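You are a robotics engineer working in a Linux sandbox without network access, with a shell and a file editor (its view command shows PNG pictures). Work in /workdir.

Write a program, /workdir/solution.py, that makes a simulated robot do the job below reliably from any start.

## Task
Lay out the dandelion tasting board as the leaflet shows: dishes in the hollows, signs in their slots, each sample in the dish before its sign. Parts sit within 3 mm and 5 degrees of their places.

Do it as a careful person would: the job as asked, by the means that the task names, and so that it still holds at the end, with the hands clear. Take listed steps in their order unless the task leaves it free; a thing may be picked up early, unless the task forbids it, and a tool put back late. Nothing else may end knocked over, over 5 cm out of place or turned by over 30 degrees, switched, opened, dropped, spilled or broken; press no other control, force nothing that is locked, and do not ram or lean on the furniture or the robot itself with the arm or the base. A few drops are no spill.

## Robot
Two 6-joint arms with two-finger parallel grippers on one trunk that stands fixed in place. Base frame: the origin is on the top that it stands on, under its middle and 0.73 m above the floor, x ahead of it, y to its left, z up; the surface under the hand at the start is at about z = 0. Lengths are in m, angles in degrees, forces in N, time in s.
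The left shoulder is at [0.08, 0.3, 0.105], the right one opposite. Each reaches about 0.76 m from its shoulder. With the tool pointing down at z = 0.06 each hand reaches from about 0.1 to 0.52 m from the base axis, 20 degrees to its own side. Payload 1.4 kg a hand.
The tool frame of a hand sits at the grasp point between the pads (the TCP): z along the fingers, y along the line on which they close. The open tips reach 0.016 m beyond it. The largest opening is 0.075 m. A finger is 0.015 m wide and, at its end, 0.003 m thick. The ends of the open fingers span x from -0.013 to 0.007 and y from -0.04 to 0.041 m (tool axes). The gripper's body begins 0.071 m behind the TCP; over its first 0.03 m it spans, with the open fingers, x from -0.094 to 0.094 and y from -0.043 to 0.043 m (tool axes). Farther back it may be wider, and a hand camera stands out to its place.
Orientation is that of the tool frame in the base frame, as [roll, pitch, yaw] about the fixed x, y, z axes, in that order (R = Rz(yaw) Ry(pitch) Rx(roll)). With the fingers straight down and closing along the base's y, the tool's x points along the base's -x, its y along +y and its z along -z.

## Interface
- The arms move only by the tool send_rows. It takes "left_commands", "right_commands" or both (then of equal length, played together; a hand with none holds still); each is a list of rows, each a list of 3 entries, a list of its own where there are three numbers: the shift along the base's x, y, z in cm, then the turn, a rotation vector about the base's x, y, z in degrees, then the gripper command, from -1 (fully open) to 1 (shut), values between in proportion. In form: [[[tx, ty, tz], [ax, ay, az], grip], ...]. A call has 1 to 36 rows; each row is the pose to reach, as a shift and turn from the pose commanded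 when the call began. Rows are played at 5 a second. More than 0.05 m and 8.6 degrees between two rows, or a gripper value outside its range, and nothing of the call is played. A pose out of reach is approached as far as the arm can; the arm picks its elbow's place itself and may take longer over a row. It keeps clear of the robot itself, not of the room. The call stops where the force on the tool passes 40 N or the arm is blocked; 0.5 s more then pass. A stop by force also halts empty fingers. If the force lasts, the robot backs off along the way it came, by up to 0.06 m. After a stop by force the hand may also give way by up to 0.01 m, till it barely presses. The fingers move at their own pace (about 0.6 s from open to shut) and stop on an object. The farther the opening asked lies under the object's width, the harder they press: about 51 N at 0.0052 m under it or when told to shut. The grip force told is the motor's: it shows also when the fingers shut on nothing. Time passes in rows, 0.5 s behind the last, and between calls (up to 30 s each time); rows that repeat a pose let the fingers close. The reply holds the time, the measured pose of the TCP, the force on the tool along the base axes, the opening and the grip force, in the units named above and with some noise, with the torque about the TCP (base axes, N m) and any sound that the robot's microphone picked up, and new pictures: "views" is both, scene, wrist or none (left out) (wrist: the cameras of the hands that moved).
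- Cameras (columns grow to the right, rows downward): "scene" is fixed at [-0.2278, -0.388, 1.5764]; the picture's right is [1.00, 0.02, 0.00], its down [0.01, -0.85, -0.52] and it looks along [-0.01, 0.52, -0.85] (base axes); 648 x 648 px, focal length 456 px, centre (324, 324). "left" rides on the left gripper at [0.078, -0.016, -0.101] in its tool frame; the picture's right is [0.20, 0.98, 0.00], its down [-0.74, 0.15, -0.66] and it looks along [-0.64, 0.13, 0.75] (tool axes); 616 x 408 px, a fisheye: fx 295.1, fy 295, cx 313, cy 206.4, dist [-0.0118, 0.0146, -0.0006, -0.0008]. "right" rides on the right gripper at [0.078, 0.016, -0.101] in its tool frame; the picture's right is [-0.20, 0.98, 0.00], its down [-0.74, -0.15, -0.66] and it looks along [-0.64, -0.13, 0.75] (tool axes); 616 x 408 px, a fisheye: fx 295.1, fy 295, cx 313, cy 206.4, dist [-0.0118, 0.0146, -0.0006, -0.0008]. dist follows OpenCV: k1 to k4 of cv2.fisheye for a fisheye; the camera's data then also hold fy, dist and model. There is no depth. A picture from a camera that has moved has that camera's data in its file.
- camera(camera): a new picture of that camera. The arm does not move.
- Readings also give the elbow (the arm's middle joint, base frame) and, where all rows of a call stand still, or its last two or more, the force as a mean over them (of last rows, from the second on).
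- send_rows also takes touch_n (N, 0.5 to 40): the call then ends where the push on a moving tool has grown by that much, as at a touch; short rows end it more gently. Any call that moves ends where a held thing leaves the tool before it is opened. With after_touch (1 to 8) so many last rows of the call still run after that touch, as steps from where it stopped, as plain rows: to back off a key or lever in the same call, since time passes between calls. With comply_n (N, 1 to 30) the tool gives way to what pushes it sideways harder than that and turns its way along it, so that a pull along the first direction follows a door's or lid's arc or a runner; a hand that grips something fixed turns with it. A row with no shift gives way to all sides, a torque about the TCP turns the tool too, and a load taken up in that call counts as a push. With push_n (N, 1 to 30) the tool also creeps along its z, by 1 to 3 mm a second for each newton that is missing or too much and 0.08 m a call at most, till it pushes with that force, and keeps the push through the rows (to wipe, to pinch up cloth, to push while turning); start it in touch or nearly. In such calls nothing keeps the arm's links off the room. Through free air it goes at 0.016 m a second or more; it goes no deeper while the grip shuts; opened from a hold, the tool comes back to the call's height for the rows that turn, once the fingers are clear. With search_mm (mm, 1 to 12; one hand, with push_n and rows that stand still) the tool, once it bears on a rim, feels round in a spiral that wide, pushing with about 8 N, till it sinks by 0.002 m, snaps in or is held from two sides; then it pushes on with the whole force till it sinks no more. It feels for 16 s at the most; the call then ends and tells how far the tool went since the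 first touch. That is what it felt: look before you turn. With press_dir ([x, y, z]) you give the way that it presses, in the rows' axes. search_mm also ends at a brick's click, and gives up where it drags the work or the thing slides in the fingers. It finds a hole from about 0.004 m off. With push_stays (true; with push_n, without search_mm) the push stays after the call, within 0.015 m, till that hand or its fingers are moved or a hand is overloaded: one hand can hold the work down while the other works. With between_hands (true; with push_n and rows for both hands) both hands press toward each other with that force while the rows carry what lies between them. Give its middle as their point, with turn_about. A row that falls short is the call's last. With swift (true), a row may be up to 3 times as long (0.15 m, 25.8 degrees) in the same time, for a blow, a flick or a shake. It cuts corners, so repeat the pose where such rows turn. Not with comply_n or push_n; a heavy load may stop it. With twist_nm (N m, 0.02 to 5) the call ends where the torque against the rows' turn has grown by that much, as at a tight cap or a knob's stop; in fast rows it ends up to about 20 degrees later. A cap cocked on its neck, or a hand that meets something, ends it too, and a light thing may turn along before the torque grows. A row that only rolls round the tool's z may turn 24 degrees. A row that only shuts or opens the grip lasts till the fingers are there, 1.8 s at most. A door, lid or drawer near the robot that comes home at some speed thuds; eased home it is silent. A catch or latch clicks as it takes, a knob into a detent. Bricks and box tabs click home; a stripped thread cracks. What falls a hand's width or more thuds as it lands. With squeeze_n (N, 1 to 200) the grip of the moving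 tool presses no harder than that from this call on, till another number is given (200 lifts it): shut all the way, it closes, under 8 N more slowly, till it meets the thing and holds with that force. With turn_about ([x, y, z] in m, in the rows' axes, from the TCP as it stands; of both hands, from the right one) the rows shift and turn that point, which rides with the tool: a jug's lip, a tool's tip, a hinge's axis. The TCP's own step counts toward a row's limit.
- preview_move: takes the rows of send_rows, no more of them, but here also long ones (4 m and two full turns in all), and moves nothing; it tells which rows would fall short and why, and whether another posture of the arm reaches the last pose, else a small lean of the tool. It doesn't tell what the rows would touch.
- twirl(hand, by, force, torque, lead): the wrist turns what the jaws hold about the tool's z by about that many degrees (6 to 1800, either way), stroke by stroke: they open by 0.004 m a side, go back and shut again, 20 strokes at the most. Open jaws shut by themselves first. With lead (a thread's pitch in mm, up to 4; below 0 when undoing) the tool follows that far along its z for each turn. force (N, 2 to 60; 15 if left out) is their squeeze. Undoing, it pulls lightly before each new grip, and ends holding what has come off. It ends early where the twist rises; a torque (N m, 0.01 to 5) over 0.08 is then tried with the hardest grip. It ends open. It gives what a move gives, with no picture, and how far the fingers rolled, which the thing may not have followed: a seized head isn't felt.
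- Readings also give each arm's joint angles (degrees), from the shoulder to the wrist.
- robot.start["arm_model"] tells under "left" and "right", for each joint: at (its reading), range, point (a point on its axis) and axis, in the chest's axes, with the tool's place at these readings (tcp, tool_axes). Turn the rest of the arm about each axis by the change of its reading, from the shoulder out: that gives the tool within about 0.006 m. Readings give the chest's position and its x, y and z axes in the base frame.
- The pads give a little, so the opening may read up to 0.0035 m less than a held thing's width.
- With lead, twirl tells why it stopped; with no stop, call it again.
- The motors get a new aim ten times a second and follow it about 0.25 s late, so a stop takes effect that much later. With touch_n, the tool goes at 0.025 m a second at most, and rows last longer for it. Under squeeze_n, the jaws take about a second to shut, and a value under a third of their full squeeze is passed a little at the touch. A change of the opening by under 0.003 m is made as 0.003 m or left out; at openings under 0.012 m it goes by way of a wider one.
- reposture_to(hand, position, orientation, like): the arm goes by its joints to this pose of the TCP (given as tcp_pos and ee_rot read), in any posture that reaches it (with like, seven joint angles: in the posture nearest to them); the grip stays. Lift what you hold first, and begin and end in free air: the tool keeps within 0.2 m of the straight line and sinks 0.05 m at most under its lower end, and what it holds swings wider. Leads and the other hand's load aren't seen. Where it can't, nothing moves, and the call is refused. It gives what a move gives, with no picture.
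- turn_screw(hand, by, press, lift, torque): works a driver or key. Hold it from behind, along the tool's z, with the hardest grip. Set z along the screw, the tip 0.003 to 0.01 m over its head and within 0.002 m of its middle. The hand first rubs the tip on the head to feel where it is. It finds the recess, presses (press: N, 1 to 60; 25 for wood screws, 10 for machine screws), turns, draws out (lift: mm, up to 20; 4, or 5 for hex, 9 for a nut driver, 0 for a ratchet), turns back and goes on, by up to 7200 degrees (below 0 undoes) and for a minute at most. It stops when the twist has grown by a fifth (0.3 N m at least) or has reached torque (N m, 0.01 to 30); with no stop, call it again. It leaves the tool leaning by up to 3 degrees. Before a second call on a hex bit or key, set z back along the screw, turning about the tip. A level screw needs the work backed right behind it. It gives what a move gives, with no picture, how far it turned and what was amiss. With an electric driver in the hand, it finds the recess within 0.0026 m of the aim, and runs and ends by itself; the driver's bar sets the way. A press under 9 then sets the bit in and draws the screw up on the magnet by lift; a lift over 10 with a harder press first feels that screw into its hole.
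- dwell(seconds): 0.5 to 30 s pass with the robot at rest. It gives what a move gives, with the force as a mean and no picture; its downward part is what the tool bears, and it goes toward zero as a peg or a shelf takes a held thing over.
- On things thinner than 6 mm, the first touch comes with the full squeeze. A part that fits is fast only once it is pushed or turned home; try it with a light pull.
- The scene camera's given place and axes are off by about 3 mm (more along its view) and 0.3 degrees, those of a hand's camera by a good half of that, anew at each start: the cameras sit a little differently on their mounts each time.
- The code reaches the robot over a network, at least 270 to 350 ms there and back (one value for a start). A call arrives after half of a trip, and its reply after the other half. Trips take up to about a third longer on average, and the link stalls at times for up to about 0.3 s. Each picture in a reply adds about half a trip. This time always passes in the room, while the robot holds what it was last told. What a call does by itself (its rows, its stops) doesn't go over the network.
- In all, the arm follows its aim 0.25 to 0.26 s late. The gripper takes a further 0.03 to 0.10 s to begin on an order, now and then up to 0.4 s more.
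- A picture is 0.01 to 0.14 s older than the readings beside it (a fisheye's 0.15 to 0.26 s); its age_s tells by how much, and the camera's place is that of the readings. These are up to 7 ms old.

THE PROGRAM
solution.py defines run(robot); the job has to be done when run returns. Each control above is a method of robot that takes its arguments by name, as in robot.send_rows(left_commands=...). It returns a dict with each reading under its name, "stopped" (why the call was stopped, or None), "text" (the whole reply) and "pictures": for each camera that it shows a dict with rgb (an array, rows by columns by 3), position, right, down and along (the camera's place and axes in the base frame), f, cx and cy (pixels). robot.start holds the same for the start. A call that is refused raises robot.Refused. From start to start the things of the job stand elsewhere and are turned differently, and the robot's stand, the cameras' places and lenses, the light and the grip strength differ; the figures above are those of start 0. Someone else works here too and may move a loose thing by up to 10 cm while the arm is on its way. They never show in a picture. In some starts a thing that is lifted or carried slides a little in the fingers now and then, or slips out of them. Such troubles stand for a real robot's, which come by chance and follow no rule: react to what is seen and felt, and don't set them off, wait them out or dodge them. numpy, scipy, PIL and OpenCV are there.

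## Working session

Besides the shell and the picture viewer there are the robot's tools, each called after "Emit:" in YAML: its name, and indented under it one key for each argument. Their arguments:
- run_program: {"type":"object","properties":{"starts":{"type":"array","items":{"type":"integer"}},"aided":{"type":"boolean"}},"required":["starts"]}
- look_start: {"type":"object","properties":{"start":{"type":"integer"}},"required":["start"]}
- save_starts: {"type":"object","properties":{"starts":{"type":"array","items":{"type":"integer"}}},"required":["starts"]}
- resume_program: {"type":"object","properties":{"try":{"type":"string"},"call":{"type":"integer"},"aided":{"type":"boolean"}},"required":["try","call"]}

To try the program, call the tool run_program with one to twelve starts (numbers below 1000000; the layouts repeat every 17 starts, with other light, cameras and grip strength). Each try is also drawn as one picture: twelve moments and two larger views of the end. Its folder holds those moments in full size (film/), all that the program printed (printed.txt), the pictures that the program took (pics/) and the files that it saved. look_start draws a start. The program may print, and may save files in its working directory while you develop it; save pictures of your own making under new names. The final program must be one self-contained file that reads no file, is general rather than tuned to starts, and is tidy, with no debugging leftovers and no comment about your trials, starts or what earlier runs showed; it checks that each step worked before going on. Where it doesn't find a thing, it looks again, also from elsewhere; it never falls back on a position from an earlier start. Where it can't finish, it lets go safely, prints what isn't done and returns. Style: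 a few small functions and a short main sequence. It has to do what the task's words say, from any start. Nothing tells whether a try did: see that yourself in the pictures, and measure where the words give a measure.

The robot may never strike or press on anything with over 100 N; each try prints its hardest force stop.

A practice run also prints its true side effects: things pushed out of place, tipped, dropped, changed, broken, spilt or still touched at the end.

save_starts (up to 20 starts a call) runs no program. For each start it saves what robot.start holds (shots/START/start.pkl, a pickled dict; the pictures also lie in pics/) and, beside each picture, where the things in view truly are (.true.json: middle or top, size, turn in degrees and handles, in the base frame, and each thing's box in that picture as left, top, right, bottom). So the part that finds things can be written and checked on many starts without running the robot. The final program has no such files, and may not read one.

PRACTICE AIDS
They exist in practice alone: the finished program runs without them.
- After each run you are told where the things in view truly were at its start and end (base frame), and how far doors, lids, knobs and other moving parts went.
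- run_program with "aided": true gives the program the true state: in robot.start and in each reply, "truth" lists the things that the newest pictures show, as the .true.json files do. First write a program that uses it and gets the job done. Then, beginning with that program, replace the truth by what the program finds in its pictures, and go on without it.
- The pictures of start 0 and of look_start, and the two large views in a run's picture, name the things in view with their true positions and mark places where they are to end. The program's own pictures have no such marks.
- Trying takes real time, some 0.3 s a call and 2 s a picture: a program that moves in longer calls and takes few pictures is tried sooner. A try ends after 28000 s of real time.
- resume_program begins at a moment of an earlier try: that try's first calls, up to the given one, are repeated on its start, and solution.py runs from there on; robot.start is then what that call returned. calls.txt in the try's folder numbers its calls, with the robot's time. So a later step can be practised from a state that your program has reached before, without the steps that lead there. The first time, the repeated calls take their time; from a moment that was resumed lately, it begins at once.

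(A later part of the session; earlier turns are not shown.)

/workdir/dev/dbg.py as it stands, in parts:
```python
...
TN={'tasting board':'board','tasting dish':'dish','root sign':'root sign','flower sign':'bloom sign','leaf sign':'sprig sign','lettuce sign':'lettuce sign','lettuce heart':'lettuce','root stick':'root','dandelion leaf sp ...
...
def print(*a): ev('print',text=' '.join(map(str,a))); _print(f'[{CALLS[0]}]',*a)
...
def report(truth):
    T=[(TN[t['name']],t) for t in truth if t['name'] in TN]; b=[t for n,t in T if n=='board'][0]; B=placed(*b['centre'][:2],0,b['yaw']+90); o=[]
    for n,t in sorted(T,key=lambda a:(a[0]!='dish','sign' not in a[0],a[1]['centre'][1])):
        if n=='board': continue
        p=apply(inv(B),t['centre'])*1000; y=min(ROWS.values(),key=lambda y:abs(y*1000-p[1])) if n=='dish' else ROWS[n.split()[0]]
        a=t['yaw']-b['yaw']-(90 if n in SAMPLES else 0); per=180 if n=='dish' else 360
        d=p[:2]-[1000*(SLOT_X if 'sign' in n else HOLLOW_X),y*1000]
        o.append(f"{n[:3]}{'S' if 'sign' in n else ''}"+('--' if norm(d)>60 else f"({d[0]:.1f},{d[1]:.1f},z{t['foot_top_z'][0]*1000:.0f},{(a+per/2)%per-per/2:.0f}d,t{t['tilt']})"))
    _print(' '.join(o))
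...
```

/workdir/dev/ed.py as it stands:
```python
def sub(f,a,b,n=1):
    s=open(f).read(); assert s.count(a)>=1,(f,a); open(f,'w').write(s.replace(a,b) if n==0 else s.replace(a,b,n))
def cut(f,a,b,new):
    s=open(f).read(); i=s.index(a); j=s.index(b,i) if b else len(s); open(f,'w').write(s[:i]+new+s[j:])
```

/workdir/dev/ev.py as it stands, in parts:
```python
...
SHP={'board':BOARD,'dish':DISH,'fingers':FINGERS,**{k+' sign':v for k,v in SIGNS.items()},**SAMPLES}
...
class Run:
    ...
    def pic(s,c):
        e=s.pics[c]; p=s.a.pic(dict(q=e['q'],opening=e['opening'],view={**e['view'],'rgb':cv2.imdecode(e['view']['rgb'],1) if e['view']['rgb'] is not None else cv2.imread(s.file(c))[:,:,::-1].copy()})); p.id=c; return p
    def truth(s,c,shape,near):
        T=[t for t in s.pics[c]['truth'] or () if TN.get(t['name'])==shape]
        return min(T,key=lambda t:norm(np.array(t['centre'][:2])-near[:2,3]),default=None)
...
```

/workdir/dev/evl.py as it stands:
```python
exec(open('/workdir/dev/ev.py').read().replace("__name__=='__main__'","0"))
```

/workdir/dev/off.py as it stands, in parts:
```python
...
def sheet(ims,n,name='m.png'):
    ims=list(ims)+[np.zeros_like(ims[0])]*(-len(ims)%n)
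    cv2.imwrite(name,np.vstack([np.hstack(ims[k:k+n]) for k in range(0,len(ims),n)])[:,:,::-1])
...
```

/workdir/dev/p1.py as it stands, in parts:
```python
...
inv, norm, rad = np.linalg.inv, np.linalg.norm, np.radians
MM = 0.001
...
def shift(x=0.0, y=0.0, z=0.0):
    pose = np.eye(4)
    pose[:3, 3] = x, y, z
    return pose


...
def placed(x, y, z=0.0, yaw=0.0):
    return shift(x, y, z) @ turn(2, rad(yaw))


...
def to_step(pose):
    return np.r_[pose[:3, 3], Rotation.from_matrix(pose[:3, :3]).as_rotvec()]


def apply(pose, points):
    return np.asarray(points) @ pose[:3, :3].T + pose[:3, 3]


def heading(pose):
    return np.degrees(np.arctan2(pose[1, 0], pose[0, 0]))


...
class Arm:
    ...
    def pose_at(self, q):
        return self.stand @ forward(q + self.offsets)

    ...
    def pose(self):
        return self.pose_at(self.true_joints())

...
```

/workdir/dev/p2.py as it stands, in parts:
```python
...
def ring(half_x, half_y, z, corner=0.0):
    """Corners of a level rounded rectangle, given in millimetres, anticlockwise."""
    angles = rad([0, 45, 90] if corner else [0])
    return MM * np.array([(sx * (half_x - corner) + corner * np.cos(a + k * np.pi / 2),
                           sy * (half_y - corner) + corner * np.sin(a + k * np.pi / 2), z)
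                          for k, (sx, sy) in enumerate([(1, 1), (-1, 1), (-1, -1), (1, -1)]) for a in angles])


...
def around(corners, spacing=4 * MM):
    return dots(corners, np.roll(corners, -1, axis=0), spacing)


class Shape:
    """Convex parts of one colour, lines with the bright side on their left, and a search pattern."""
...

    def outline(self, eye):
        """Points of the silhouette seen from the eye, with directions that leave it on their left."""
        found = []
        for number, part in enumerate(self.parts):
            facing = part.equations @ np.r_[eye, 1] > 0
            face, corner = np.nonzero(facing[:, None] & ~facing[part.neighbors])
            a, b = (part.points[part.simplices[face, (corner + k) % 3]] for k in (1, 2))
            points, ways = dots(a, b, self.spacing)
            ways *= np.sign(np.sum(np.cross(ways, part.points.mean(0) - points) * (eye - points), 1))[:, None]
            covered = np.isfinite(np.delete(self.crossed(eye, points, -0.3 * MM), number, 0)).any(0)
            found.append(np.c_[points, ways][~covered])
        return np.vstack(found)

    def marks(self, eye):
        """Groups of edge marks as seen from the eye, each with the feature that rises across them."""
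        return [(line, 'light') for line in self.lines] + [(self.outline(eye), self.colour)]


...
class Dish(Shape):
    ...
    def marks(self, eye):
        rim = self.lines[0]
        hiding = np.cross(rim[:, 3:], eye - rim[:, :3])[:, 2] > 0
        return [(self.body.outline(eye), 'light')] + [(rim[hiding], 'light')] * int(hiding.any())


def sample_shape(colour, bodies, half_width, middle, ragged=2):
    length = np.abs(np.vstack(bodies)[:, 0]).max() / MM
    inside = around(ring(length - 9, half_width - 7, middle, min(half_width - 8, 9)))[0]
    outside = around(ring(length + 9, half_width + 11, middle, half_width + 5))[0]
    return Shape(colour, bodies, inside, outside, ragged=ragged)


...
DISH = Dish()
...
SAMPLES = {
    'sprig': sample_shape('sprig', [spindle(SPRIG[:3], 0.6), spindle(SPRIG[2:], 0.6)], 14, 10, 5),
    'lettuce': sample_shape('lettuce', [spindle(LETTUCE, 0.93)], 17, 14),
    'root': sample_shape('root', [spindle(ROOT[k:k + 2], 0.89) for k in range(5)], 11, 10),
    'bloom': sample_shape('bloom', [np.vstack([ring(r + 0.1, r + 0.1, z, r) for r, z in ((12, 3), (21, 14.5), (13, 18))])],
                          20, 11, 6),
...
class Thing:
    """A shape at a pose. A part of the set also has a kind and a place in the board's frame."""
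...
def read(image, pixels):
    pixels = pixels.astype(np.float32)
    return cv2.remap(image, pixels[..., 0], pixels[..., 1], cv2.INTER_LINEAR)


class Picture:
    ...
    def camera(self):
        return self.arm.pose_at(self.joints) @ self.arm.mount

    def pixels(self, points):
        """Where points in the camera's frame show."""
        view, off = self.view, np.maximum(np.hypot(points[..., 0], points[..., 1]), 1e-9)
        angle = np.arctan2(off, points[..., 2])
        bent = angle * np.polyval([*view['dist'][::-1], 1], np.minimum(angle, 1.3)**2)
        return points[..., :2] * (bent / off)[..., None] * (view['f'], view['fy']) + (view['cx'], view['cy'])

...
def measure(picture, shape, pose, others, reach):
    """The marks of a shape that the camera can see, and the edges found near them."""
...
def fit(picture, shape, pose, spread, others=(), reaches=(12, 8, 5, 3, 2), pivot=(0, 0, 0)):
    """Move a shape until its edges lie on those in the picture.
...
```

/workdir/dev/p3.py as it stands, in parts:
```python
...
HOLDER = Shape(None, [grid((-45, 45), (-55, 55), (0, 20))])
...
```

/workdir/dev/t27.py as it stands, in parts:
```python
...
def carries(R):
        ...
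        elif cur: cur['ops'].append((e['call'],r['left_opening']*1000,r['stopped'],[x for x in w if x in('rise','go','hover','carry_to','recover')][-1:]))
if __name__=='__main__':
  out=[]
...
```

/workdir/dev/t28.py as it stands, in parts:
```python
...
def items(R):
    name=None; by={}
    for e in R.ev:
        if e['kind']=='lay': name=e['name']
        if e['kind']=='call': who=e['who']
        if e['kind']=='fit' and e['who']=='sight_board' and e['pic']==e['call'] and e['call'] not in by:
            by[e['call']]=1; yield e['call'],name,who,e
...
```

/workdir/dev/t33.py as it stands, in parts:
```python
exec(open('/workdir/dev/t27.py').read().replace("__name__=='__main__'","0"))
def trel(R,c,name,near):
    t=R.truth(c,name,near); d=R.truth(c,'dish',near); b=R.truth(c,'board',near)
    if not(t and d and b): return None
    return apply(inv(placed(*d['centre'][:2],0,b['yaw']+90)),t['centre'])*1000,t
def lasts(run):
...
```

```bash
cd /workdir/dev; python3 t33.py 018; python3 t27.py 018 lettuce root; python3 lg.py 018_start16 208 232
```

```text
('bloom', False) 1
   mean est-true [ 0.43  0.42 -3.78] release [-0.86  2.06 -4.  ] final [0.07 1.  ] est [ 1.36 -0.65] [-0.42 11.   36.3 ]
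   sd            [0. 0. 0.]         [0. 0. 0.]       [0. 0.]     [0. 0.] [0. 0. 0.]
('bloom', True) 12
   mean est-true [ 0.29 -0.1  -1.71] release [-0.33  0.15 -2.75] final [ 0.4  -0.28] est [ 1.01 -0.53] [-0.08  1.42 36.93]
   sd            [0.9  1.04 0.71]         [0.62 0.69 0.72]       [1.09 0.96]     [0.48 0.38] [0.12 0.64 1.  ]
('lettuce', False) 2
   mean est-true [-1.43  0.68 -2.98] release [ -0.52   0.5  -11.  ] final [-0.98 -0.53] est [-1.9  -0.36] [-7.04  7.5  33.65]
   sd            [0.05 0.8  3.86]         [1.52 0.43 3.  ]       [0.98 0.53]     [0.59 0.16] [4.69 4.5  0.65]
('lettuce', True) 12
   mean est-true [-1.31  0.43 -1.18] release [-1.08 -0.07 -9.  ] final [-1.16 -0.55] est [-1.39 -0.05] [-3.5   3.58 33.7 ]
   sd            [0.44 0.44 2.17]         [1.75 0.59 1.96]       [1.7  0.66]     [0.7  0.22] [3.35 3.04 0.35]
('root', False) 2
   mean est-true [ 3.95  1.   -1.73] release [ 0.  0. -4.] final [-1.99 -0.02] est [1.96 0.99] [ 0.05  0.5  19.35]
   sd            [0.04 0.   0.3 ]         [0. 0. 0.]       [0.   0.16]     [0.04 0.16] [0.23 0.5  0.15]
('root', True) 12
   mean est-true [ 4.38  0.73 -1.55] release [-0.09  0.01 -3.67] final [-2.   -0.34] est [2.47 0.38] [-0.33  0.58 19.44]
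   sd            [1.04 0.36 0.55]         [0.27 0.41 0.75]       [1.23 0.59]     [0.48 0.44] [0.63 0.49 0.36]
('sprig', True) 12
   mean est-true [ 2.07  0.37 -2.27] release [-0.17  0.15 -2.5 ] final [-0.51 -0.26] est [ 1.74 -0.04] [-0.64  0.92 29.97]
   sd            [0.75 0.44 0.59]         [0.39 0.36 0.76]       [1.12 0.58]     [0.52 0.28] [3.24 0.76 0.38]
lettuce
   13 241 w33.8 g8   at  -2.0   0.0 y-1 t0 z24 dish -0.0  0.0
   14 218 w34.3 g4   at  -0.9   0.3 y1 t0 z24 dish  0.1  0.3
   16 215 w34.7 g14 216-:32.0 REC 
   16 235 w32.8 g4   at  -4.2  -3.0 y2 t0 z24 dish -1.3 -0.8
   16 261 w31.9 g8  REC at  36.8  17.2 y0 t0 z42 dish -1.3 -0.8
   17 224 w34.2 g5  REC 
   17 247 w33.9 g5   at   2.6  -0.1 y1 t0 z24 dish  1.7  1.0
   18 239 w33.8 g8   at   0.3  -0.5 y0 t0 z24 dish  1.3 -0.5
   2 224 w34.2 g10 225-:33.0 REC 
   2 246 w33.6 g6  REC 
   2 269 w33.6 g6   at  -2.1  -0.3 y1 t0 z24 dish -1.1  0.7
   29 231 w33.7 g7   at   1.9  -0.3 y-1 t0 z24 dish  0.9 -0.3
   32 224 w33.6 g7   at  -0.0   0.0 y0 t0 z24 dish -0.0  1.0
   37 205 w33.8 g7   at   0.6   0.1 y0 t0 z24 dish  1.6  0.1
   6 205 w33.5 g3   at   1.5   0.0 y1 t0 z24 dish  0.4  0.9
   8 258 w34.1 g5   at  -4.2   0.3 y2 t0 z24 dish -0.2  0.4
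   8 279 w33.0 g7   at  -2.2  -0.6 y2 t0 z24 dish -0.2  0.4
   9 246 w33.5 g8   at  -2.4  -0.1 y1 t0 z24 dish  1.6  0.1
   9 268 w34.3 g4   at   1.6   0.1 y0 t0 z24 dish  1.6  0.1
root
   13 261 w19.4 g13   at  -3.0  -1.0 y1 t0 z24 dish -1.0  0.0
   14 243 w19.6 g3   at  -1.1   0.3 y0 t0 z24 dish -1.1  1.3
   16 299 w19.6 g6   at  -2.7  -0.2 y1 t0 z24 dish -0.8  0.9
   17 268 w19.5 g7   at  -2.9   0.8 y1 t0 z24 dish -0.9  0.5
   18 276 w19.2 g11  REC 
   18 302 w18.6 g8   at  -7.5  -0.5 y0 t0 z24 dish -2.4  0.1
   18 324 w19.2 g7   at  -4.4   0.3 y0 t0 z24 dish -2.4  0.1
   2 289 w19.8 g4   at  -2.9  -1.4 y0 t0 z24 dish -0.9 -0.3
   29 251 w19.5 g5   
   29 268 w19.1 g8   at  -2.9  -0.4 y0 t0 z24 dish -0.9 -0.3
   32 247 w19.2 g11   at  -1.0   1.0 y1 t0 z24 dish -1.0  1.0
   37 226 w19.8 g4   at  -1.7   0.3 y0 t0 z24 dish  0.4 -0.5
   6 224 w19.8 g4   at  -1.6  -0.2 y1 t0 z24 dish  1.4  0.1
   6 242 w19.5 g7   at  -0.6  -0.1 y0 t0 z24 dish  1.4  0.1
   8 313 w19.6 g4   
   8 330 w19.1 g11   at  -2.8  -0.8 y1 t0 z24 dish -0.8 -0.7
   9 287 w19.8 g4   at  -2.6  -0.7 y0 t0 z24 dish -0.6 -0.6
208 find/go op74.7 <1.00 e[-3 -2 2] y1 t0/0>
209 allows/grip op53.6
210 plan/allows
211 plan/allows
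212 take_hold/go op53.6 <1.00 e[-3 -3 2] y0 t0/0>
213 move/take_hold op53.6 miss[0. 0.1 0.4] z58 <1.00 e[-3 -3 2] y0 t0/0>
214 move/take_hold op53.6 miss[ 0.2 -0.8 0.1] z26 <0.97 e[-2 -3 2] y0 t0/0>
215 take_hold/grip op34.7 g14
216 take_hold/look op32.0 g8 <0.71 e[-1 -4 2] y-1 t1/0>
217 carry_to/rise op32.0 g7
218 carry_to/rise op32.0 g8
219 carry_to/go op32.0 g7 <0.70 e[-1 0 -2] y-2 t1/2> PRINT Trying again: the arm does not reach that far
220 carry_to/rise op32.0 g7
221 carry_to/rise op32.0 g8
222 carry_to/go op32.0 g7 <0.94 e[-2 -1 -8] y-2 t12/0>
223 put_back/carry_to op32.0 g7 miss[-0.7 0.8 -1.2] z65 <0.95 e[-4 -1 -9] y-2 t13/0>
224 put_back/carry_to op32.0 g8 miss[ 0.7 -0.7 0.5] z37
225 let_go/grip op38.0
226 let_go/rise op38.0
227 let_go/rise op38.0
228 find/go op75.1 <1.00 e[-2 -2 2] y-0 t0/0>
229 allows/grip op54.0
230 plan/allows
231 plan/allows
232 take_hold/go op54.0 <0.94 e[-2 -3 1] y-1 t0/0>
```

```bash
cd /workdir/dev; cat > t40.py <<'EOF'
exec(open('/workdir/dev/t27.py').read().replace("__name__=='__main__'","0"))
def inhand(R,k):
    sh='dish' if 'dish' in k['name'] else k['name']; out=[]
    for c in R.pics:
        if k['c0']<c<k['c1']:
            tool=R.a.pose_at(R.pics[c]['q']); t=R.truth(c,sh,tool)
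            if t: out.append((c,apply(inv(tool),t['centre'])*1000,t['tilt'],np.degrees(np.arccos(-tool[2,2])),R.pics[c]['opening']*1000,tool[2,3]*1000))
    return out
if __name__=='__main__':
  for n in sorted(sum((glob.glob(f'/workdir/runs/{r}*') for r in sys.argv[1:]),[])):
    R=Run(os.path.basename(n)); N=0
    for k in carries(R):
        H=inhand(R,k); N+=1
        for a,b in zip(H,H[1:]):
            d=b[1]-a[1]; dt=abs(abs(b[2]-a[2])-abs(b[3]-a[3]))
            if norm(d)>4.0 and b[5]>50 or dt>5 and b[5]>50: print(n[-10:],N,k['name'],a[0],b[0],'d',d.round(1),'tilt',a[2],b[2],'tool %.0f %.0f'%(a[3],b[3]),'op %.1f %.1f'%(a[4],b[4]),'z %.0f %.0f'%(a[5],b[5]))
        for c,o,s,w in k['ops']:
            if s: print(n[-10:],N,k['name'],'STOP',c,w,'op%.1f'%o,s[:70])
EOF
python3 t40.py 017 018 | cut -c1-150 | head -70
```

```text
17_start10 14 lettuce 249 252 d [-5.3 -2.4 -0.7] tilt 0 1 tool 0 0 op 34.3 34.3 z 29 104
17_start16 19 sprig 368 371 d [ 3.7  4.  41.7] tilt 0 0 tool 1 2 op 19.8 0.0 z 59 101
17_start16 20 sprig 384 387 d [ 2.7  5.4 41.4] tilt 1 0 tool 1 1 op 27.0 0.0 z 59 100
17_start16 23 sprig STOP 434 ['rise'] op16.7 stopped in row 5 (left hand): the held thing left the tool; the comman
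17_start16 28 bloom 550 554 d [-2.5 -3.6  0.2] tilt 1 1 tool 0 0 op 36.7 36.7 z 22 95
017_start2 8 dish for the lettuce STOP 166 ['go'] op25.8 stopped in row 19 (left hand): the held thing left the tool; the comma
017_start4 18 lettuce 366 369 d [-4.5 -4.2 -0.1] tilt 0 0 tool 0 0 op 34.3 34.3 z 29 104
017_start4 19 lettuce 383 386 d [ 8.2 -3.  46.6] tilt 2 0 tool 2 0 op 36.7 0.0 z 61 107
017_start4 23 bloom 457 461 d [-5.5 -2.3 -0.2] tilt 1 1 tool 0 0 op 36.4 36.4 z 22 97
017_start5 12 lettuce 242 245 d [ 3.2 -2.5 -0.6] tilt 0 0 tool 0 0 op 34.0 34.0 z 29 103
017_start6 5 dish for the root STOP 120 ['rise'] op27.9 stopped in row 3 (left hand): the held thing left the tool; the comman
017_start6 11 dish for the lettuce STOP 222 ['rise'] op34.4 stopped in row 1 (left hand): the held thing left the tool; the comman
017_start6 18 lettuce 351 352 d [0.4 0.8 5.5] tilt 1 10 tool 2 10 op 32.9 28.8 z 76 74
017_start6 18 lettuce 352 355 d [ 3.   2.7 -0.1] tilt 10 19 tool 10 1 op 28.8 28.8 z 74 89
017_start6 19 lettuce 368 371 d [ 3.9 -2.8  0.2] tilt 0 4 tool 0 0 op 30.1 29.5 z 29 103
017_start6 23 root STOP 483 ['rise'] op0.0 stopped in row 5 (left hand): the held thing left the tool; the comman
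017_start6 27 root 532 535 d [ 6.  -3.7 43.7] tilt 1 0 tool 4 4 op 15.2 0.0 z 59 102
017_start7 16 lettuce STOP 340 ['rise'] op5.8 stopped in row 4 (left hand): the held thing left the tool; the comman
017_start8 9 dish for the lettuce 225 228 d [-3.6  1.9  0.2] tilt 0 0 tool 0 1 op 51.5 51.5 z 48 89
017_start8 10 dish for the lettuce 265 268 d [-3.   2.4  1.3] tilt 0 1 tool 0 2 op 51.5 51.5 z 48 88
017_start8 11 dish for the lettuce 314 317 d [-3.4  1.6  1.8] tilt 1 1 tool 0 1 op 51.5 51.5 z 52 86
017_start9 10 sprig STOP 203 ['carry_to'] op17.9 stopped in row 8 (left hand): the held thing left the tool; the comman
017_start9 11 sprig 214 218 d [-4.5 -1.7 -0.2] tilt 170 170 tool 0 0 op 29.1 29.1 z 23 98
017_start9 12 sprig 241 245 d [-4.3 -0.9 -1.5] tilt 170 174 tool 0 0 op 29.6 29.4 z 23 98
017_start9 12 sprig 245 249 d [ 4.5 -0.   0.6] tilt 174 174 tool 0 0 op 29.4 29.4 z 98 83
017_start9 13 sprig 265 266 d [ 3.  -0.  -0.2] tilt 170 164 tool 0 26 op 29.4 29.4 z 98 71
017_start9 14 sprig STOP 283 ['rise'] op0.0 stopped in row 5 (left hand): the held thing left the tool; the comman
017_start9 26 bloom STOP 503 ['go'] op10.1 stopped in row 22 (left hand): the held thing left the tool; the comma
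18_start13 1 dish for the root 27 30 d [-5.   2.7 -0.8] tilt 0 0 tool 1 0 op 51.7 51.7 z 27 94
18_start13 2 dish for the bloom 46 49 d [-0.5  4.1 -0.6] tilt 0 1 tool 1 0 op 51.7 51.7 z 29 97
18_start13 7 lettuce sign 142 145 d [ 3.6 -1.2 -2. ] tilt 0 2 tool 17 20 op 45.0 45.0 z 69 144
18_start13 10 sprig 205 209 d [-5.7 -1.3  0.2] tilt 0 1 tool 0 0 op 27.5 27.5 z 23 74
18_start13 12 lettuce 242 245 d [ 4.1 -1.2 -1.6] tilt 1 1 tool 0 0 op 33.5 33.5 z 26 101
18_start14 10 lettuce 219 222 d [-2.8 -3.5  0.9] tilt 0 0 tool 0 0 op 34.0 34.0 z 26 101
18_start16 12 lettuce 265 268 d [ 3.6 -0.9 -5.4] tilt 0 4 tool 0 11 op 31.9 32.2 z 105 66
18_start16 14 bloom 323 327 d [-2.6 -3.5 -0.4] tilt 0 1 tool 0 0 op 35.8 35.8 z 22 94
18_start17 2 dish for the bloom 46 49 d [ 3.9 -1.9 -0.5] tilt 0 1 tool 1 0 op 51.6 51.6 z 29 95
18_start17 6 lettuce sign 127 130 d [-4.   0.1  0.3] tilt 1 2 tool 18 20 op 45.0 45.0 z 69 139
18_start17 11 lettuce 225 228 d [-2.4 -4.3 -0.2] tilt 0 0 tool 0 0 op 33.9 33.9 z 26 102
18_start17 12 lettuce 248 251 d [-3.1 -5.   0.1] tilt 0 0 tool 0 0 op 33.9 33.9 z 26 101
18_start17 13 root 269 272 d [ 3.6 -1.9 -0.7] tilt 1 0 tool 0 1 op 19.5 19.5 z 23 97
18_start18 12 root 282 283 d [0.7 0.3 0.7] tilt 1 12 tool 0 1 op 19.2 19.2 z 69 55
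018_start2 1 dish for the root 27 30 d [-2.3  2.3  4.3] tilt 0 2 tool 1 1 op 51.6 51.6 z 28 97
018_start2 5 dish for the lettuce 106 107 d [  6.9 -47.5  -2.6] tilt 0 0 tool 23 22 op 45.0 45.0 z 69 70
18_start29 1 dish for the root 27 30 d [-6.3 -2.1 -1.6] tilt 0 1 tool 1 0 op 51.5 51.5 z 30 96
18_start29 5 dish for the lettuce 104 105 d [ 30.3 -68.3 -35.3] tilt 0 0 tool 49 49 op 45.2 45.2 z 66 65
18_start29 6 lettuce sign 128 131 d [-4.2 -0.9  2.3] tilt 0 0 tool 36 36 op 45.2 45.2 z 66 136
18_start29 8 bloom sign 171 174 d [-3.1  1.   2.5] tilt 0 0 tool 48 48 op 45.2 45.2 z 69 139
18_start29 10 sprig 211 214 d [ 14.8 -13.9  -0.3] tilt 0 0 tool 0 0 op 30.0 30.0 z 24 97
18_start29 11 lettuce 232 235 d [-6.1 -6.8 -0.3] tilt 0 0 tool 0 0 op 33.7 33.7 z 26 100
18_start29 12 root 252 255 d [ 2.  12.6  0.5] tilt 0 0 tool 0 0 op 19.5 19.5 z 22 72
18_start29 13 root 269 272 d [-8.6 -7.7 -0.2] tilt 0 0 tool 0 0 op 19.1 19.1 z 22 96
18_start29 14 bloom 291 294 d [-4.8  8.3 -0.2] tilt 0 0 tool 0 0 op 37.3 37.3 z 22 96
018_start6 10 lettuce 206 209 d [-1.7 -4.2 -1.5] tilt 0 0 tool 0 0 op 33.5 33.5 z 26 99
018_start8 2 dish for the bloom 44 47 d [ 4.5  3.5 -0.1] tilt 0 1 tool 1 1 op 51.7 51.7 z 28 95
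018_start8 5 dish for the lettuce 101 102 d [ 13.6 -90.5  -8.9] tilt 0 0 tool 24 24 op 45.1 45.1 z 68 67
018_start8 6 lettuce sign 118 121 d [-4.3  2.2  0.1] tilt 0 2 tool 24 25 op 45.1 45.1 z 67 140
018_start8 8 bloom sign 162 165 d [-3.1  2.8  0.6] tilt 0 1 tool 37 38 op 45.1 45.1 z 69 145
018_start8 9 sprig sign 192 195 d [-2.7  3.3  0.3] tilt 1 3 tool 30 32 op 45.3 45.3 z 66 141
018_start8 11 sprig 239 242 d [-4.3  3.8 -0.3] tilt 0 1 tool 0 0 op 29.7 29.7 z 23 98
018_start8 12 lettuce 259 262 d [-6.2  0.8 -1.6] tilt 1 1 tool 0 1 op 34.1 34.1 z 26 98
018_start8 14 root 314 317 d [-4.  -2.5  0.8] tilt 0 0 tool 0 0 op 19.6 19.6 z 22 71
018_start8 15 root 331 334 d [ 4.1 -4.7  0.2] tilt 0 1 tool 0 1 op 19.4 19.4 z 21 95
018_start9 2 dish for the bloom 46 50 d [-4.4 -0.4 -1.3] tilt 0 0 tool 0 0 op 51.5 51.5 z 30 95
018_start9 5 dish for the lettuce 108 109 d [ 40.2 -32.8 -19.1] tilt 0 0 tool 24 25 op 45.2 45.2 z 69 69
018_start9 11 sprig 224 227 d [-4.2 -0.2 -0.6] tilt 1 2 tool 0 0 op 29.6 29.6 z 23 99
```

```bash
cd /workdir/dev; cat > t41.py <<'EOF'
exec(open('/workdir/dev/t33.py').read().replace("__name__=='__main__'","0"))
res={}
for run in sys.argv[1:]:
  for n,R,k,c,s,d,nx,first in lasts(run):
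    name=k['name']; a=trel(R,c,name,s['pose'])
    if not a or not first or a[1]['tilt']>5: continue
    mid=(0,0,SAMPLES[name].high[2]/2); toolc=R.a.pose_at(R.pics[c]['q'])
    st=[]
    for x in R.pics:
        if k['c0']<x<=c:
            F=[e for e in R.ev if e['kind']=='fit' and e['pic']==x and e['shape']==name]
            if not F: continue
            f=F[0]; h=inv(R.a.pose_at(R.pics[x]['q']))@f['pose']; l=inv(d['pose'])@toolc@h
            st.append([*(apply(l,mid)*1000+[0,0,20]-a[0]),np.degrees(to_step(l)[4]) if name!='bloom' else 0,f['support'],(heading(l)-(a[1]['yaw']-R.truth(c,'board',l)['yaw']-90)+180)%360-180 if name!='bloom' else 0])
    res.setdefault(name,[]).append([st[0],st[1],st[2],st[3],st[-1]])
for k,v in res.items():
    v=np.array(v); print(k,len(v))
    for i,t in enumerate(('table','go','settle','hover1','last')): print('  %7s'%t,'mean',v[:,i].mean(0),'sd',v[:,i].std(0))
EOF
python3 t41.py 018
```

```text
sprig 12
    table mean [ 2.57  0.28 -1.9  -0.73  0.93  0.21] sd [1.21 0.5  0.46 0.88 0.05 1.38]
       go mean [ 2.8   0.03 -2.05 -0.51  0.88  0.07] sd [0.63 0.37 0.66 0.87 0.04 1.04]
   settle mean [ 2.57  0.27 -2.34  0.33  0.85  0.31] sd [0.77 0.35 0.57 0.59 0.05 1.2 ]
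   hover1 mean [ 2.45  0.34 -2.33  0.24  0.85  0.35] sd [0.74 0.36 0.57 0.5  0.05 1.2 ]
     last mean [ 2.07  0.37 -2.27 -0.41  0.86  0.42] sd [0.75 0.44 0.59 0.68 0.05 1.29]
lettuce 10
    table mean [-1.02  0.01  0.45  2.06  0.78 -0.36] sd [0.44 0.5  0.36 1.07 0.04 0.51]
       go mean [-0.59  0.54 -1.84  0.23  0.93 -0.47] sd [0.4  0.49 0.44 0.92 0.02 0.4 ]
   settle mean [-0.67  0.49 -1.95 -1.09  0.9  -0.65] sd [0.44 0.55 0.51 1.24 0.04 0.33]
   hover1 mean [-0.76  0.57 -1.67 -0.93  0.87 -0.26] sd [0.53 0.58 0.57 1.06 0.04 0.45]
     last mean [-1.33  0.32 -0.42 -0.49  0.73 -0.09] sd [0.36 0.4  1.38 1.65 0.07 0.49]
root 12
    table mean [ 3.55  0.34 -0.07  0.45  0.78 -0.59] sd [1.22 0.33 0.49 0.59 0.04 0.45]
       go mean [ 4.61  0.88 -2.56 -0.57  0.82 -0.53] sd [1.07 0.39 0.47 0.34 0.04 0.45]
   settle mean [ 4.66  0.81 -2.17 -0.17  0.83 -0.53] sd [1.05 0.35 0.48 0.41 0.04 0.41]
   hover1 mean [ 4.51  0.76 -1.98 -0.14  0.85 -0.58] sd [1.01 0.37 0.39 0.4  0.04 0.37]
     last mean [ 4.38  0.73 -1.55  0.2   0.86 -0.28] sd [1.04 0.36 0.55 0.2  0.02 0.47]
bloom 12
    table mean [ 0.26 -0.24 -1.85  0.    0.93  0.  ] sd [0.9  1.16 0.7  0.   0.04 0.  ]
       go mean [ 0.21 -0.41 -1.56  0.    0.91  0.  ] sd [0.99 0.8  0.63 0.   0.05 0.  ]
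   settle mean [ 0.23 -0.56 -1.66  0.    0.93  0.  ] sd [0.9  0.84 0.68 0.   0.04 0.  ]
   hover1 mean [ 0.24 -0.44 -1.58  0.    0.92  0.  ] sd [0.91 0.83 0.69 0.   0.04 0.  ]
     last mean [ 0.29 -0.1  -1.71  0.    0.9   0.  ] sd [0.9  1.04 0.71 0.   0.05 0.  ]
```

```bash
cd /workdir/dev; cat > t42.py <<'EOF'
exec(open('/workdir/dev/t33.py').read().replace("__name__=='__main__'","0"))
ims=[]; want=sys.argv[2]
for n,R,k,c,s,d,nx,first in lasts(sys.argv[1]):
    name=k['name']; a=trel(R,c,name,s['pose'])
    if name!=want or not a or not first or a[1]['tilt']>5 or len(ims)>=6: continue
    p=R.pic(c); l=inv(d['pose'])@s['pose']; e=apply(l,(0,0,SAMPLES[name].high[2]/2))*1000+[0,0,20]-a[0]
    P=d['pose']@shift(-e[0]*MM,-e[1]*MM)@l; P[2,3]=d['pose'][2,3]-0.02+a[1]['foot_top_z'][0]
    sc=3; im=cv2.resize(p.view['rgb'],None,fx=sc,fy=sc,interpolation=cv2.INTER_CUBIC); cam=p.camera()
    M=np.vstack([m[:,:3] for m,_ in SAMPLES[name].marks(apply(inv(P),cam[:3,3]))]); u=(p.pixels(apply(inv(cam)@P,M))+.5)*sc-.5
    for q in u: cv2.circle(im,tuple(int(v) for v in q.round()),1,(0,255,255),-1)
    oth=[Thing(o,SHP.get(o,HOLDER),q) for o,q in s['others']]
    _,px,nm,w=measure(p,SAMPLES[name],s['pose'],oth,3)
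    for q,ww in zip(px,w):
        if ww>0: cv2.circle(im,tuple(int(v) for v in ((q+.5)*sc-.5).round()),1,(255,0,0),-1)
    cc=(u.min(0)+u.max(0))/2; im=cv2.getRectSubPix(im,(230,680),tuple(float(v) for v in cc)); cv2.putText(im,f'{n[-2:]} {c} e{e[0]:.1f}',(3,14),0,.5,(255,255,0),1); ims.append(im)
sheet(ims,6)
EOF
python3 t42.py 018 root
```

```text
root
   13 261 w19.4 g13   at  -3.0  -1.0 y1 t0 z24 dish -1.0  0.0
   14 243 w19.6 g3   at  -1.1   0.3 y0 t0 z24 dish -1.1  1.3
   16 299 w19.6 g6   at  -2.7  -0.2 y1 t0 z24 dish -0.8  0.9
   17 268 w19.5 g7   at  -2.9   0.8 y1 t0 z24 dish -0.9  0.5
   18 276 w19.2 g11  REC 
   18 302 w18.6 g8   at  -7.5  -0.5 y0 t0 z24 dish -2.4  0.1
   18 324 w19.2 g7   at  -4.4   0.3 y0 t0 z24 dish -2.4  0.1
   2 289 w19.8 g4   at  -2.9  -1.4 y0 t0 z24 dish -0.9 -0.3
   29 251 w19.5 g5   
   29 268 w19.1 g8   at  -2.9  -0.4 y0 t0 z24 dish -0.9 -0.3
   32 247 w19.2 g11   at  -1.0   1.0 y1 t0 z24 dish -1.0  1.0
   37 226 w19.8 g4   at  -1.7   0.3 y0 t0 z24 dish  0.4 -0.5
   6 224 w19.8 g4   at  -1.6  -0.2 y1 t0 z24 dish  1.4  0.1
   6 242 w19.5 g7   at  -0.6  -0.1 y0 t0 z24 dish  1.4  0.1
   8 313 w19.6 g4   
   8 330 w19.1 g11   at  -2.8  -0.8 y1 t0 z24 dish -0.8 -0.7
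   9 287 w19.8 g4   at  -2.6  -0.7 y0 t0 z24 dish -0.6 -0.6
```

View /workdir/dev/m.png

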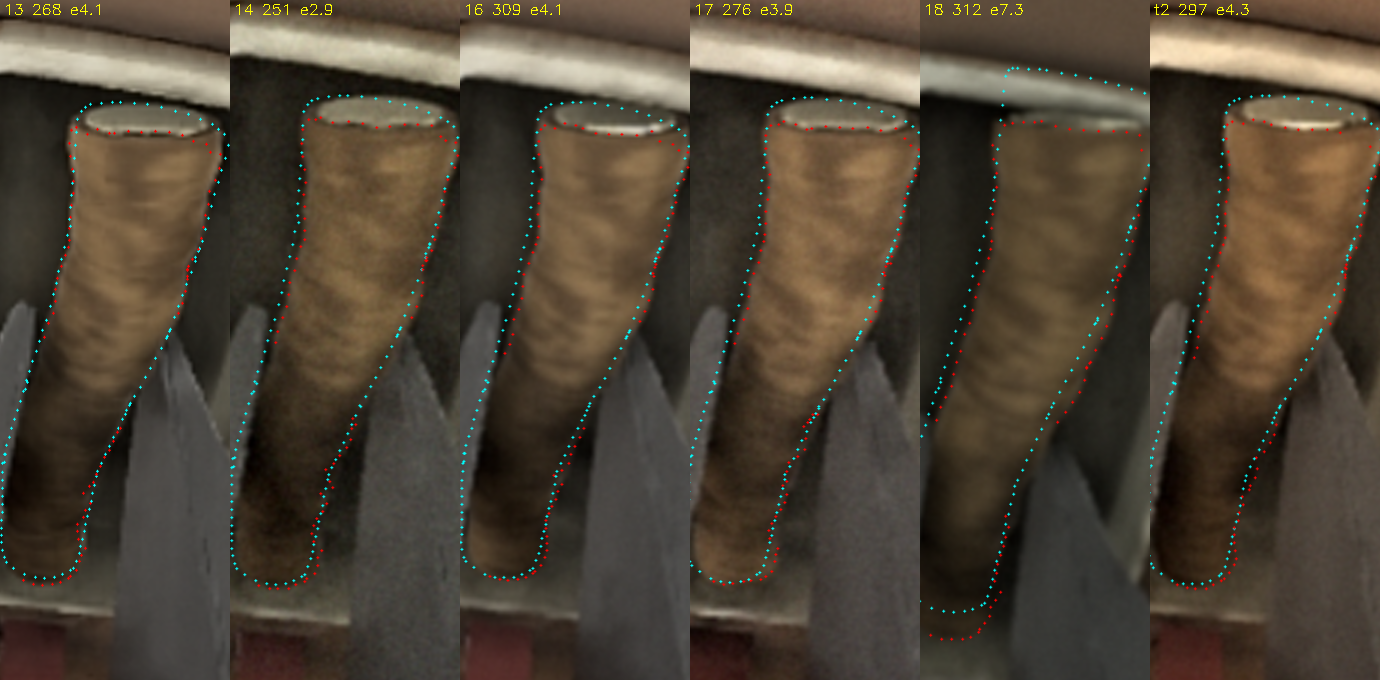

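```bash
cd /workdir/dev; sed -i 's/^exec(open(.\/workdir\/dev\/t27.py.).read().replace("__name__==.__main__.","0"))/exec(open("\/workdir\/dev\/t27.py").read().split("if __name__")[0])/' t33.py; sed -i '1s/.*/exec(open("\/workdir\/dev\/t33.py").read().split("\\nif __name__")[0])/' t42.py t41.py; sed -i 's/(230,680)/(300,640)/; s/len(ims)>=6/len(ims)>=8/; s/sheet(ims,6)/sheet([cv2.resize(i,None,fx=.75,fy=.75,interpolation=cv2.INTER_AREA) for i in ims],6)/; s/len(ims)>=8/len(ims)>=12/' t42.py; python3 t42.py 018 lettuce
```

```text
(no output)
```

View /workdir/dev/m.png

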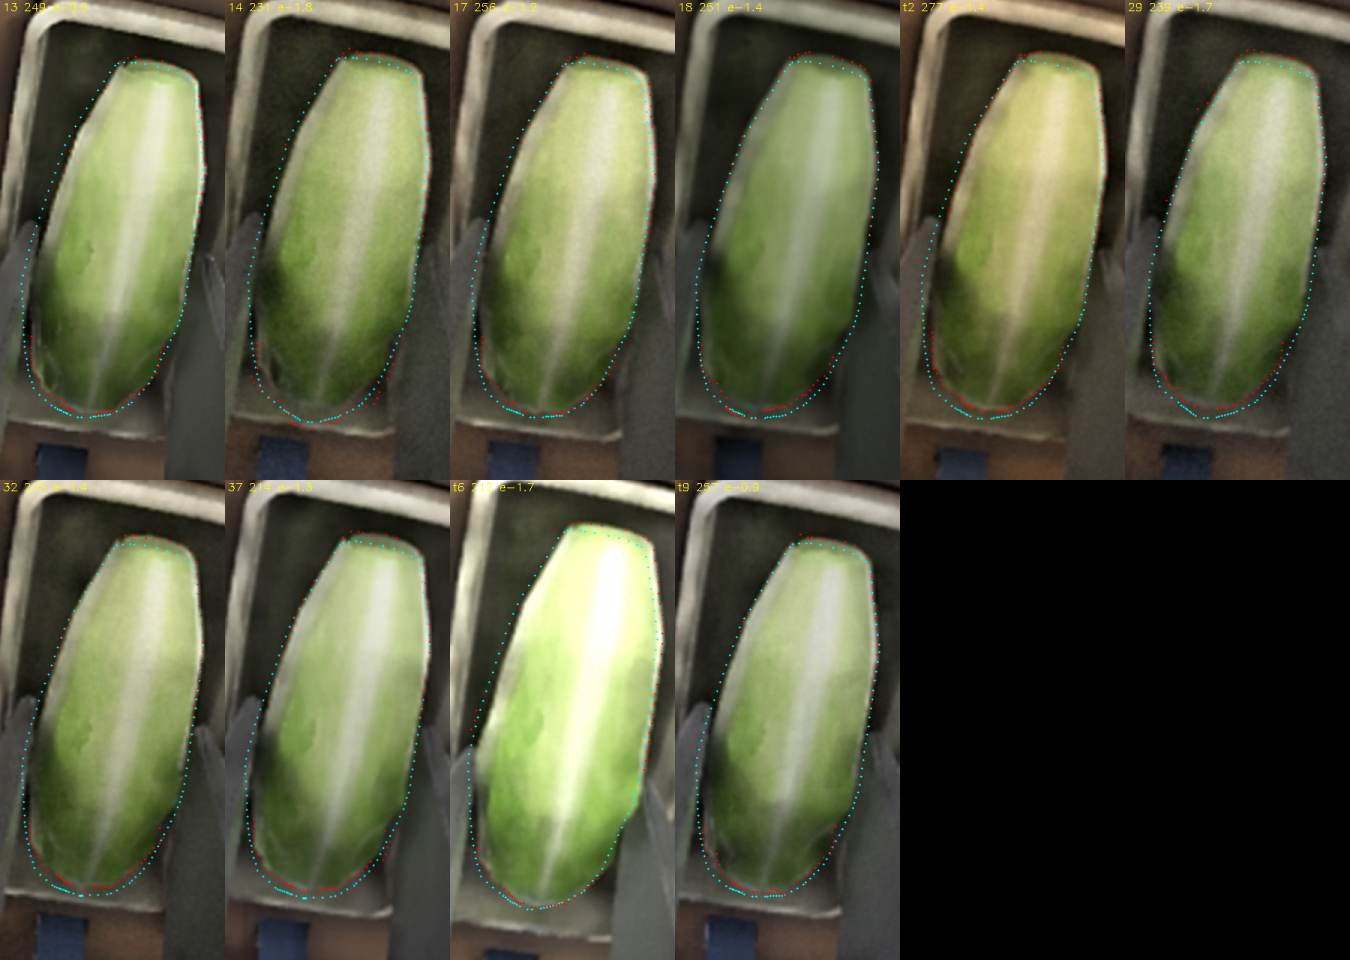

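```bash
cd /workdir/dev; python3 - <<'EOF'
from ed import *
sub('p2.py','''            facing = part.equations @ np.r_[eye, 1] > 0
''','''            facing = self.showing(part.equations, eye)
''')
sub('p2.py','''    def outline(self, eye):
        """Points of the silhouette''','''    def showing(self, planes, eye):
        return planes @ np.r_[eye, 1] > 0

    def outline(self, eye):
        """Points of the silhouette''')
sub('p2.py','''def sample_shape(colour, bodies, half_width, middle, ragged=2):
    length = np.abs(np.vstack(bodies)[:, 0]).max() / MM
    inside = around(ring(length - 9, half_width - 7, middle, min(half_width - 8, 9)))[0]
    outside = around(ring(length + 9, half_width + 11, middle, half_width + 5))[0]
    return Shape(colour, bodies, inside, outside, ragged=ragged)
''','''class Sample(Shape):
    def __init__(self, colour, bodies, half_width, middle, ragged=2):
        length = np.abs(np.vstack(bodies)[:, 0]).max() / MM
        inside = around(ring(length - 9, half_width - 7, middle, min(half_width - 8, 9)))[0]
        outside = around(ring(length + 9, half_width + 11, middle, half_width + 5))[0]
        super().__init__(colour, bodies, inside, outside, ragged=ragged)


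class Root(Sample):
    """Its cut ends are pale, so the colour of the bark ends at their upper edges."""

    def showing(self, planes, eye):
        return super().showing(planes, eye) & (np.abs(planes[:, 0]) < 0.99)


class Lettuce(Sample):
    """Its pale half is told by brightness and its green half by colour."""

    def marks(self, eye):
        marks = self.outline(eye)
        return [(marks[marks[:, 0] < 0], 'light'), (marks[marks[:, 0] >= 0], self.colour)]
''')
sub('p2.py',"'sprig': sample_shape(","'sprig': Sample(")
sub('p2.py',"'lettuce': sample_shape(","'lettuce': Lettuce(")
sub('p2.py',"'root': sample_shape(","'root': Root(")
sub('p2.py',"'bloom': sample_shape(","'bloom': Sample(")
EOF
cat > obs.py <<'EOF'
# collect observations of samples with true poses: python3 obs.py 018 017
exec(open('/workdir/dev/t33.py').read().split("\nif __name__")[0])
def tpose(t):
    n=TN[t['name']]; return placed(*t['centre'][:2],t['foot_top_z'][0],t['yaw']+(0 if n in SAMPLES else 90))
def things(R,c):
    return [Thing(TN[t['name']],SHP[TN[t['name']]],tpose(t)) for t in R.pics[c]['truth'] if t['name'] in TN]
def gather(runs):
  O={k:[] for k in SAMPLES}
  for n in sorted(sum((glob.glob(f'/workdir/runs/{r}*') for r in runs),[])):
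    if n.endswith('017_start9'): continue
    R=Run(os.path.basename(n)); seen={}; who={e['call']:e['who'] for e in R.ev if e['kind']=='call'}; name=None; lays={}
    for e in R.ev:
        if e['kind']=='lay': name=e['name']
        if e['kind']=='pic': lays[e['call']]=name
    for c,name in lays.items():
        if name not in SAMPLES: continue
        w=who[c]; tool=R.a.pose_at(R.pics[c]['q']); t=R.truth(c,name,tool)
        if not t or t['tilt']>3 or norm(np.subtract(t['centre'],tool[:3,3])[:2])>0.05: continue
        z=t['foot_top_z'][0]
        kind='check' if 'find' in w and abs(z-.024)<.0015 else 'far' if 'find' in w and z<.001 else 'near' if 'take_hold' in w and 'settle' in w and z<.001 else 'grip' if 'look' in w and z<.001 else 'low' if 'hover' in w and z<.036 else 'high' if 'hover' in w else None
        if not kind or seen.get((name,kind),0)>=(2 if kind in('near',) else 1): continue
        T=things(R,c); me=[x for x in T if x.name==name][0]; p=R.pic(c); fix=np.eye(4)
        if kind in('check','low','high'):
            D=[x for x in T if x.shape is DISH]
            if not D: continue
            D=min(D,key=lambda x:norm((x.pose-me.pose)[:2,3]))
            if norm((D.pose-me.pose)[:2,3])>0.008: continue
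            d=fit(p,DISH,D.pose,(4,4,1,.3,.3,1),[x for x in T if x is not D],(8,5,3,2))
            if d.support<.85: continue
            fix=d.pose@inv(D.pose)
        seen[name,kind]=seen.get((name,kind),0)+1
        O[name].append(dict(run=os.path.basename(n),c=c,kind=kind,pose=fix@me.pose,others=[(x.name,fix@x.pose) for x in T if x is not me],tool=tool,dish=fix@D.pose if kind in('check','low','high') else None))
  return O
if __name__=='__main__':
    O=gather(sys.argv[1:]); pickle.dump(O,open('obs.pkl','wb'))
    for k,v in O.items(): print(k,collections.Counter(o['kind'] for o in v))
EOF
time python3 obs.py 018 017
```

```text
sprig Counter({'near': 42, 'far': 21, 'grip': 20, 'high': 19, 'low': 19, 'check': 19})
lettuce Counter({'near': 40, 'far': 21, 'grip': 19, 'check': 18, 'high': 17, 'low': 16})
root Counter({'near': 42, 'far': 21, 'grip': 20, 'high': 19, 'low': 19, 'check': 19})
bloom Counter({'near': 42, 'far': 21, 'grip': 19, 'high': 19, 'low': 19, 'check': 19})
real	0m16.714s
user	0m16.311s
sys	0m0.377s
```

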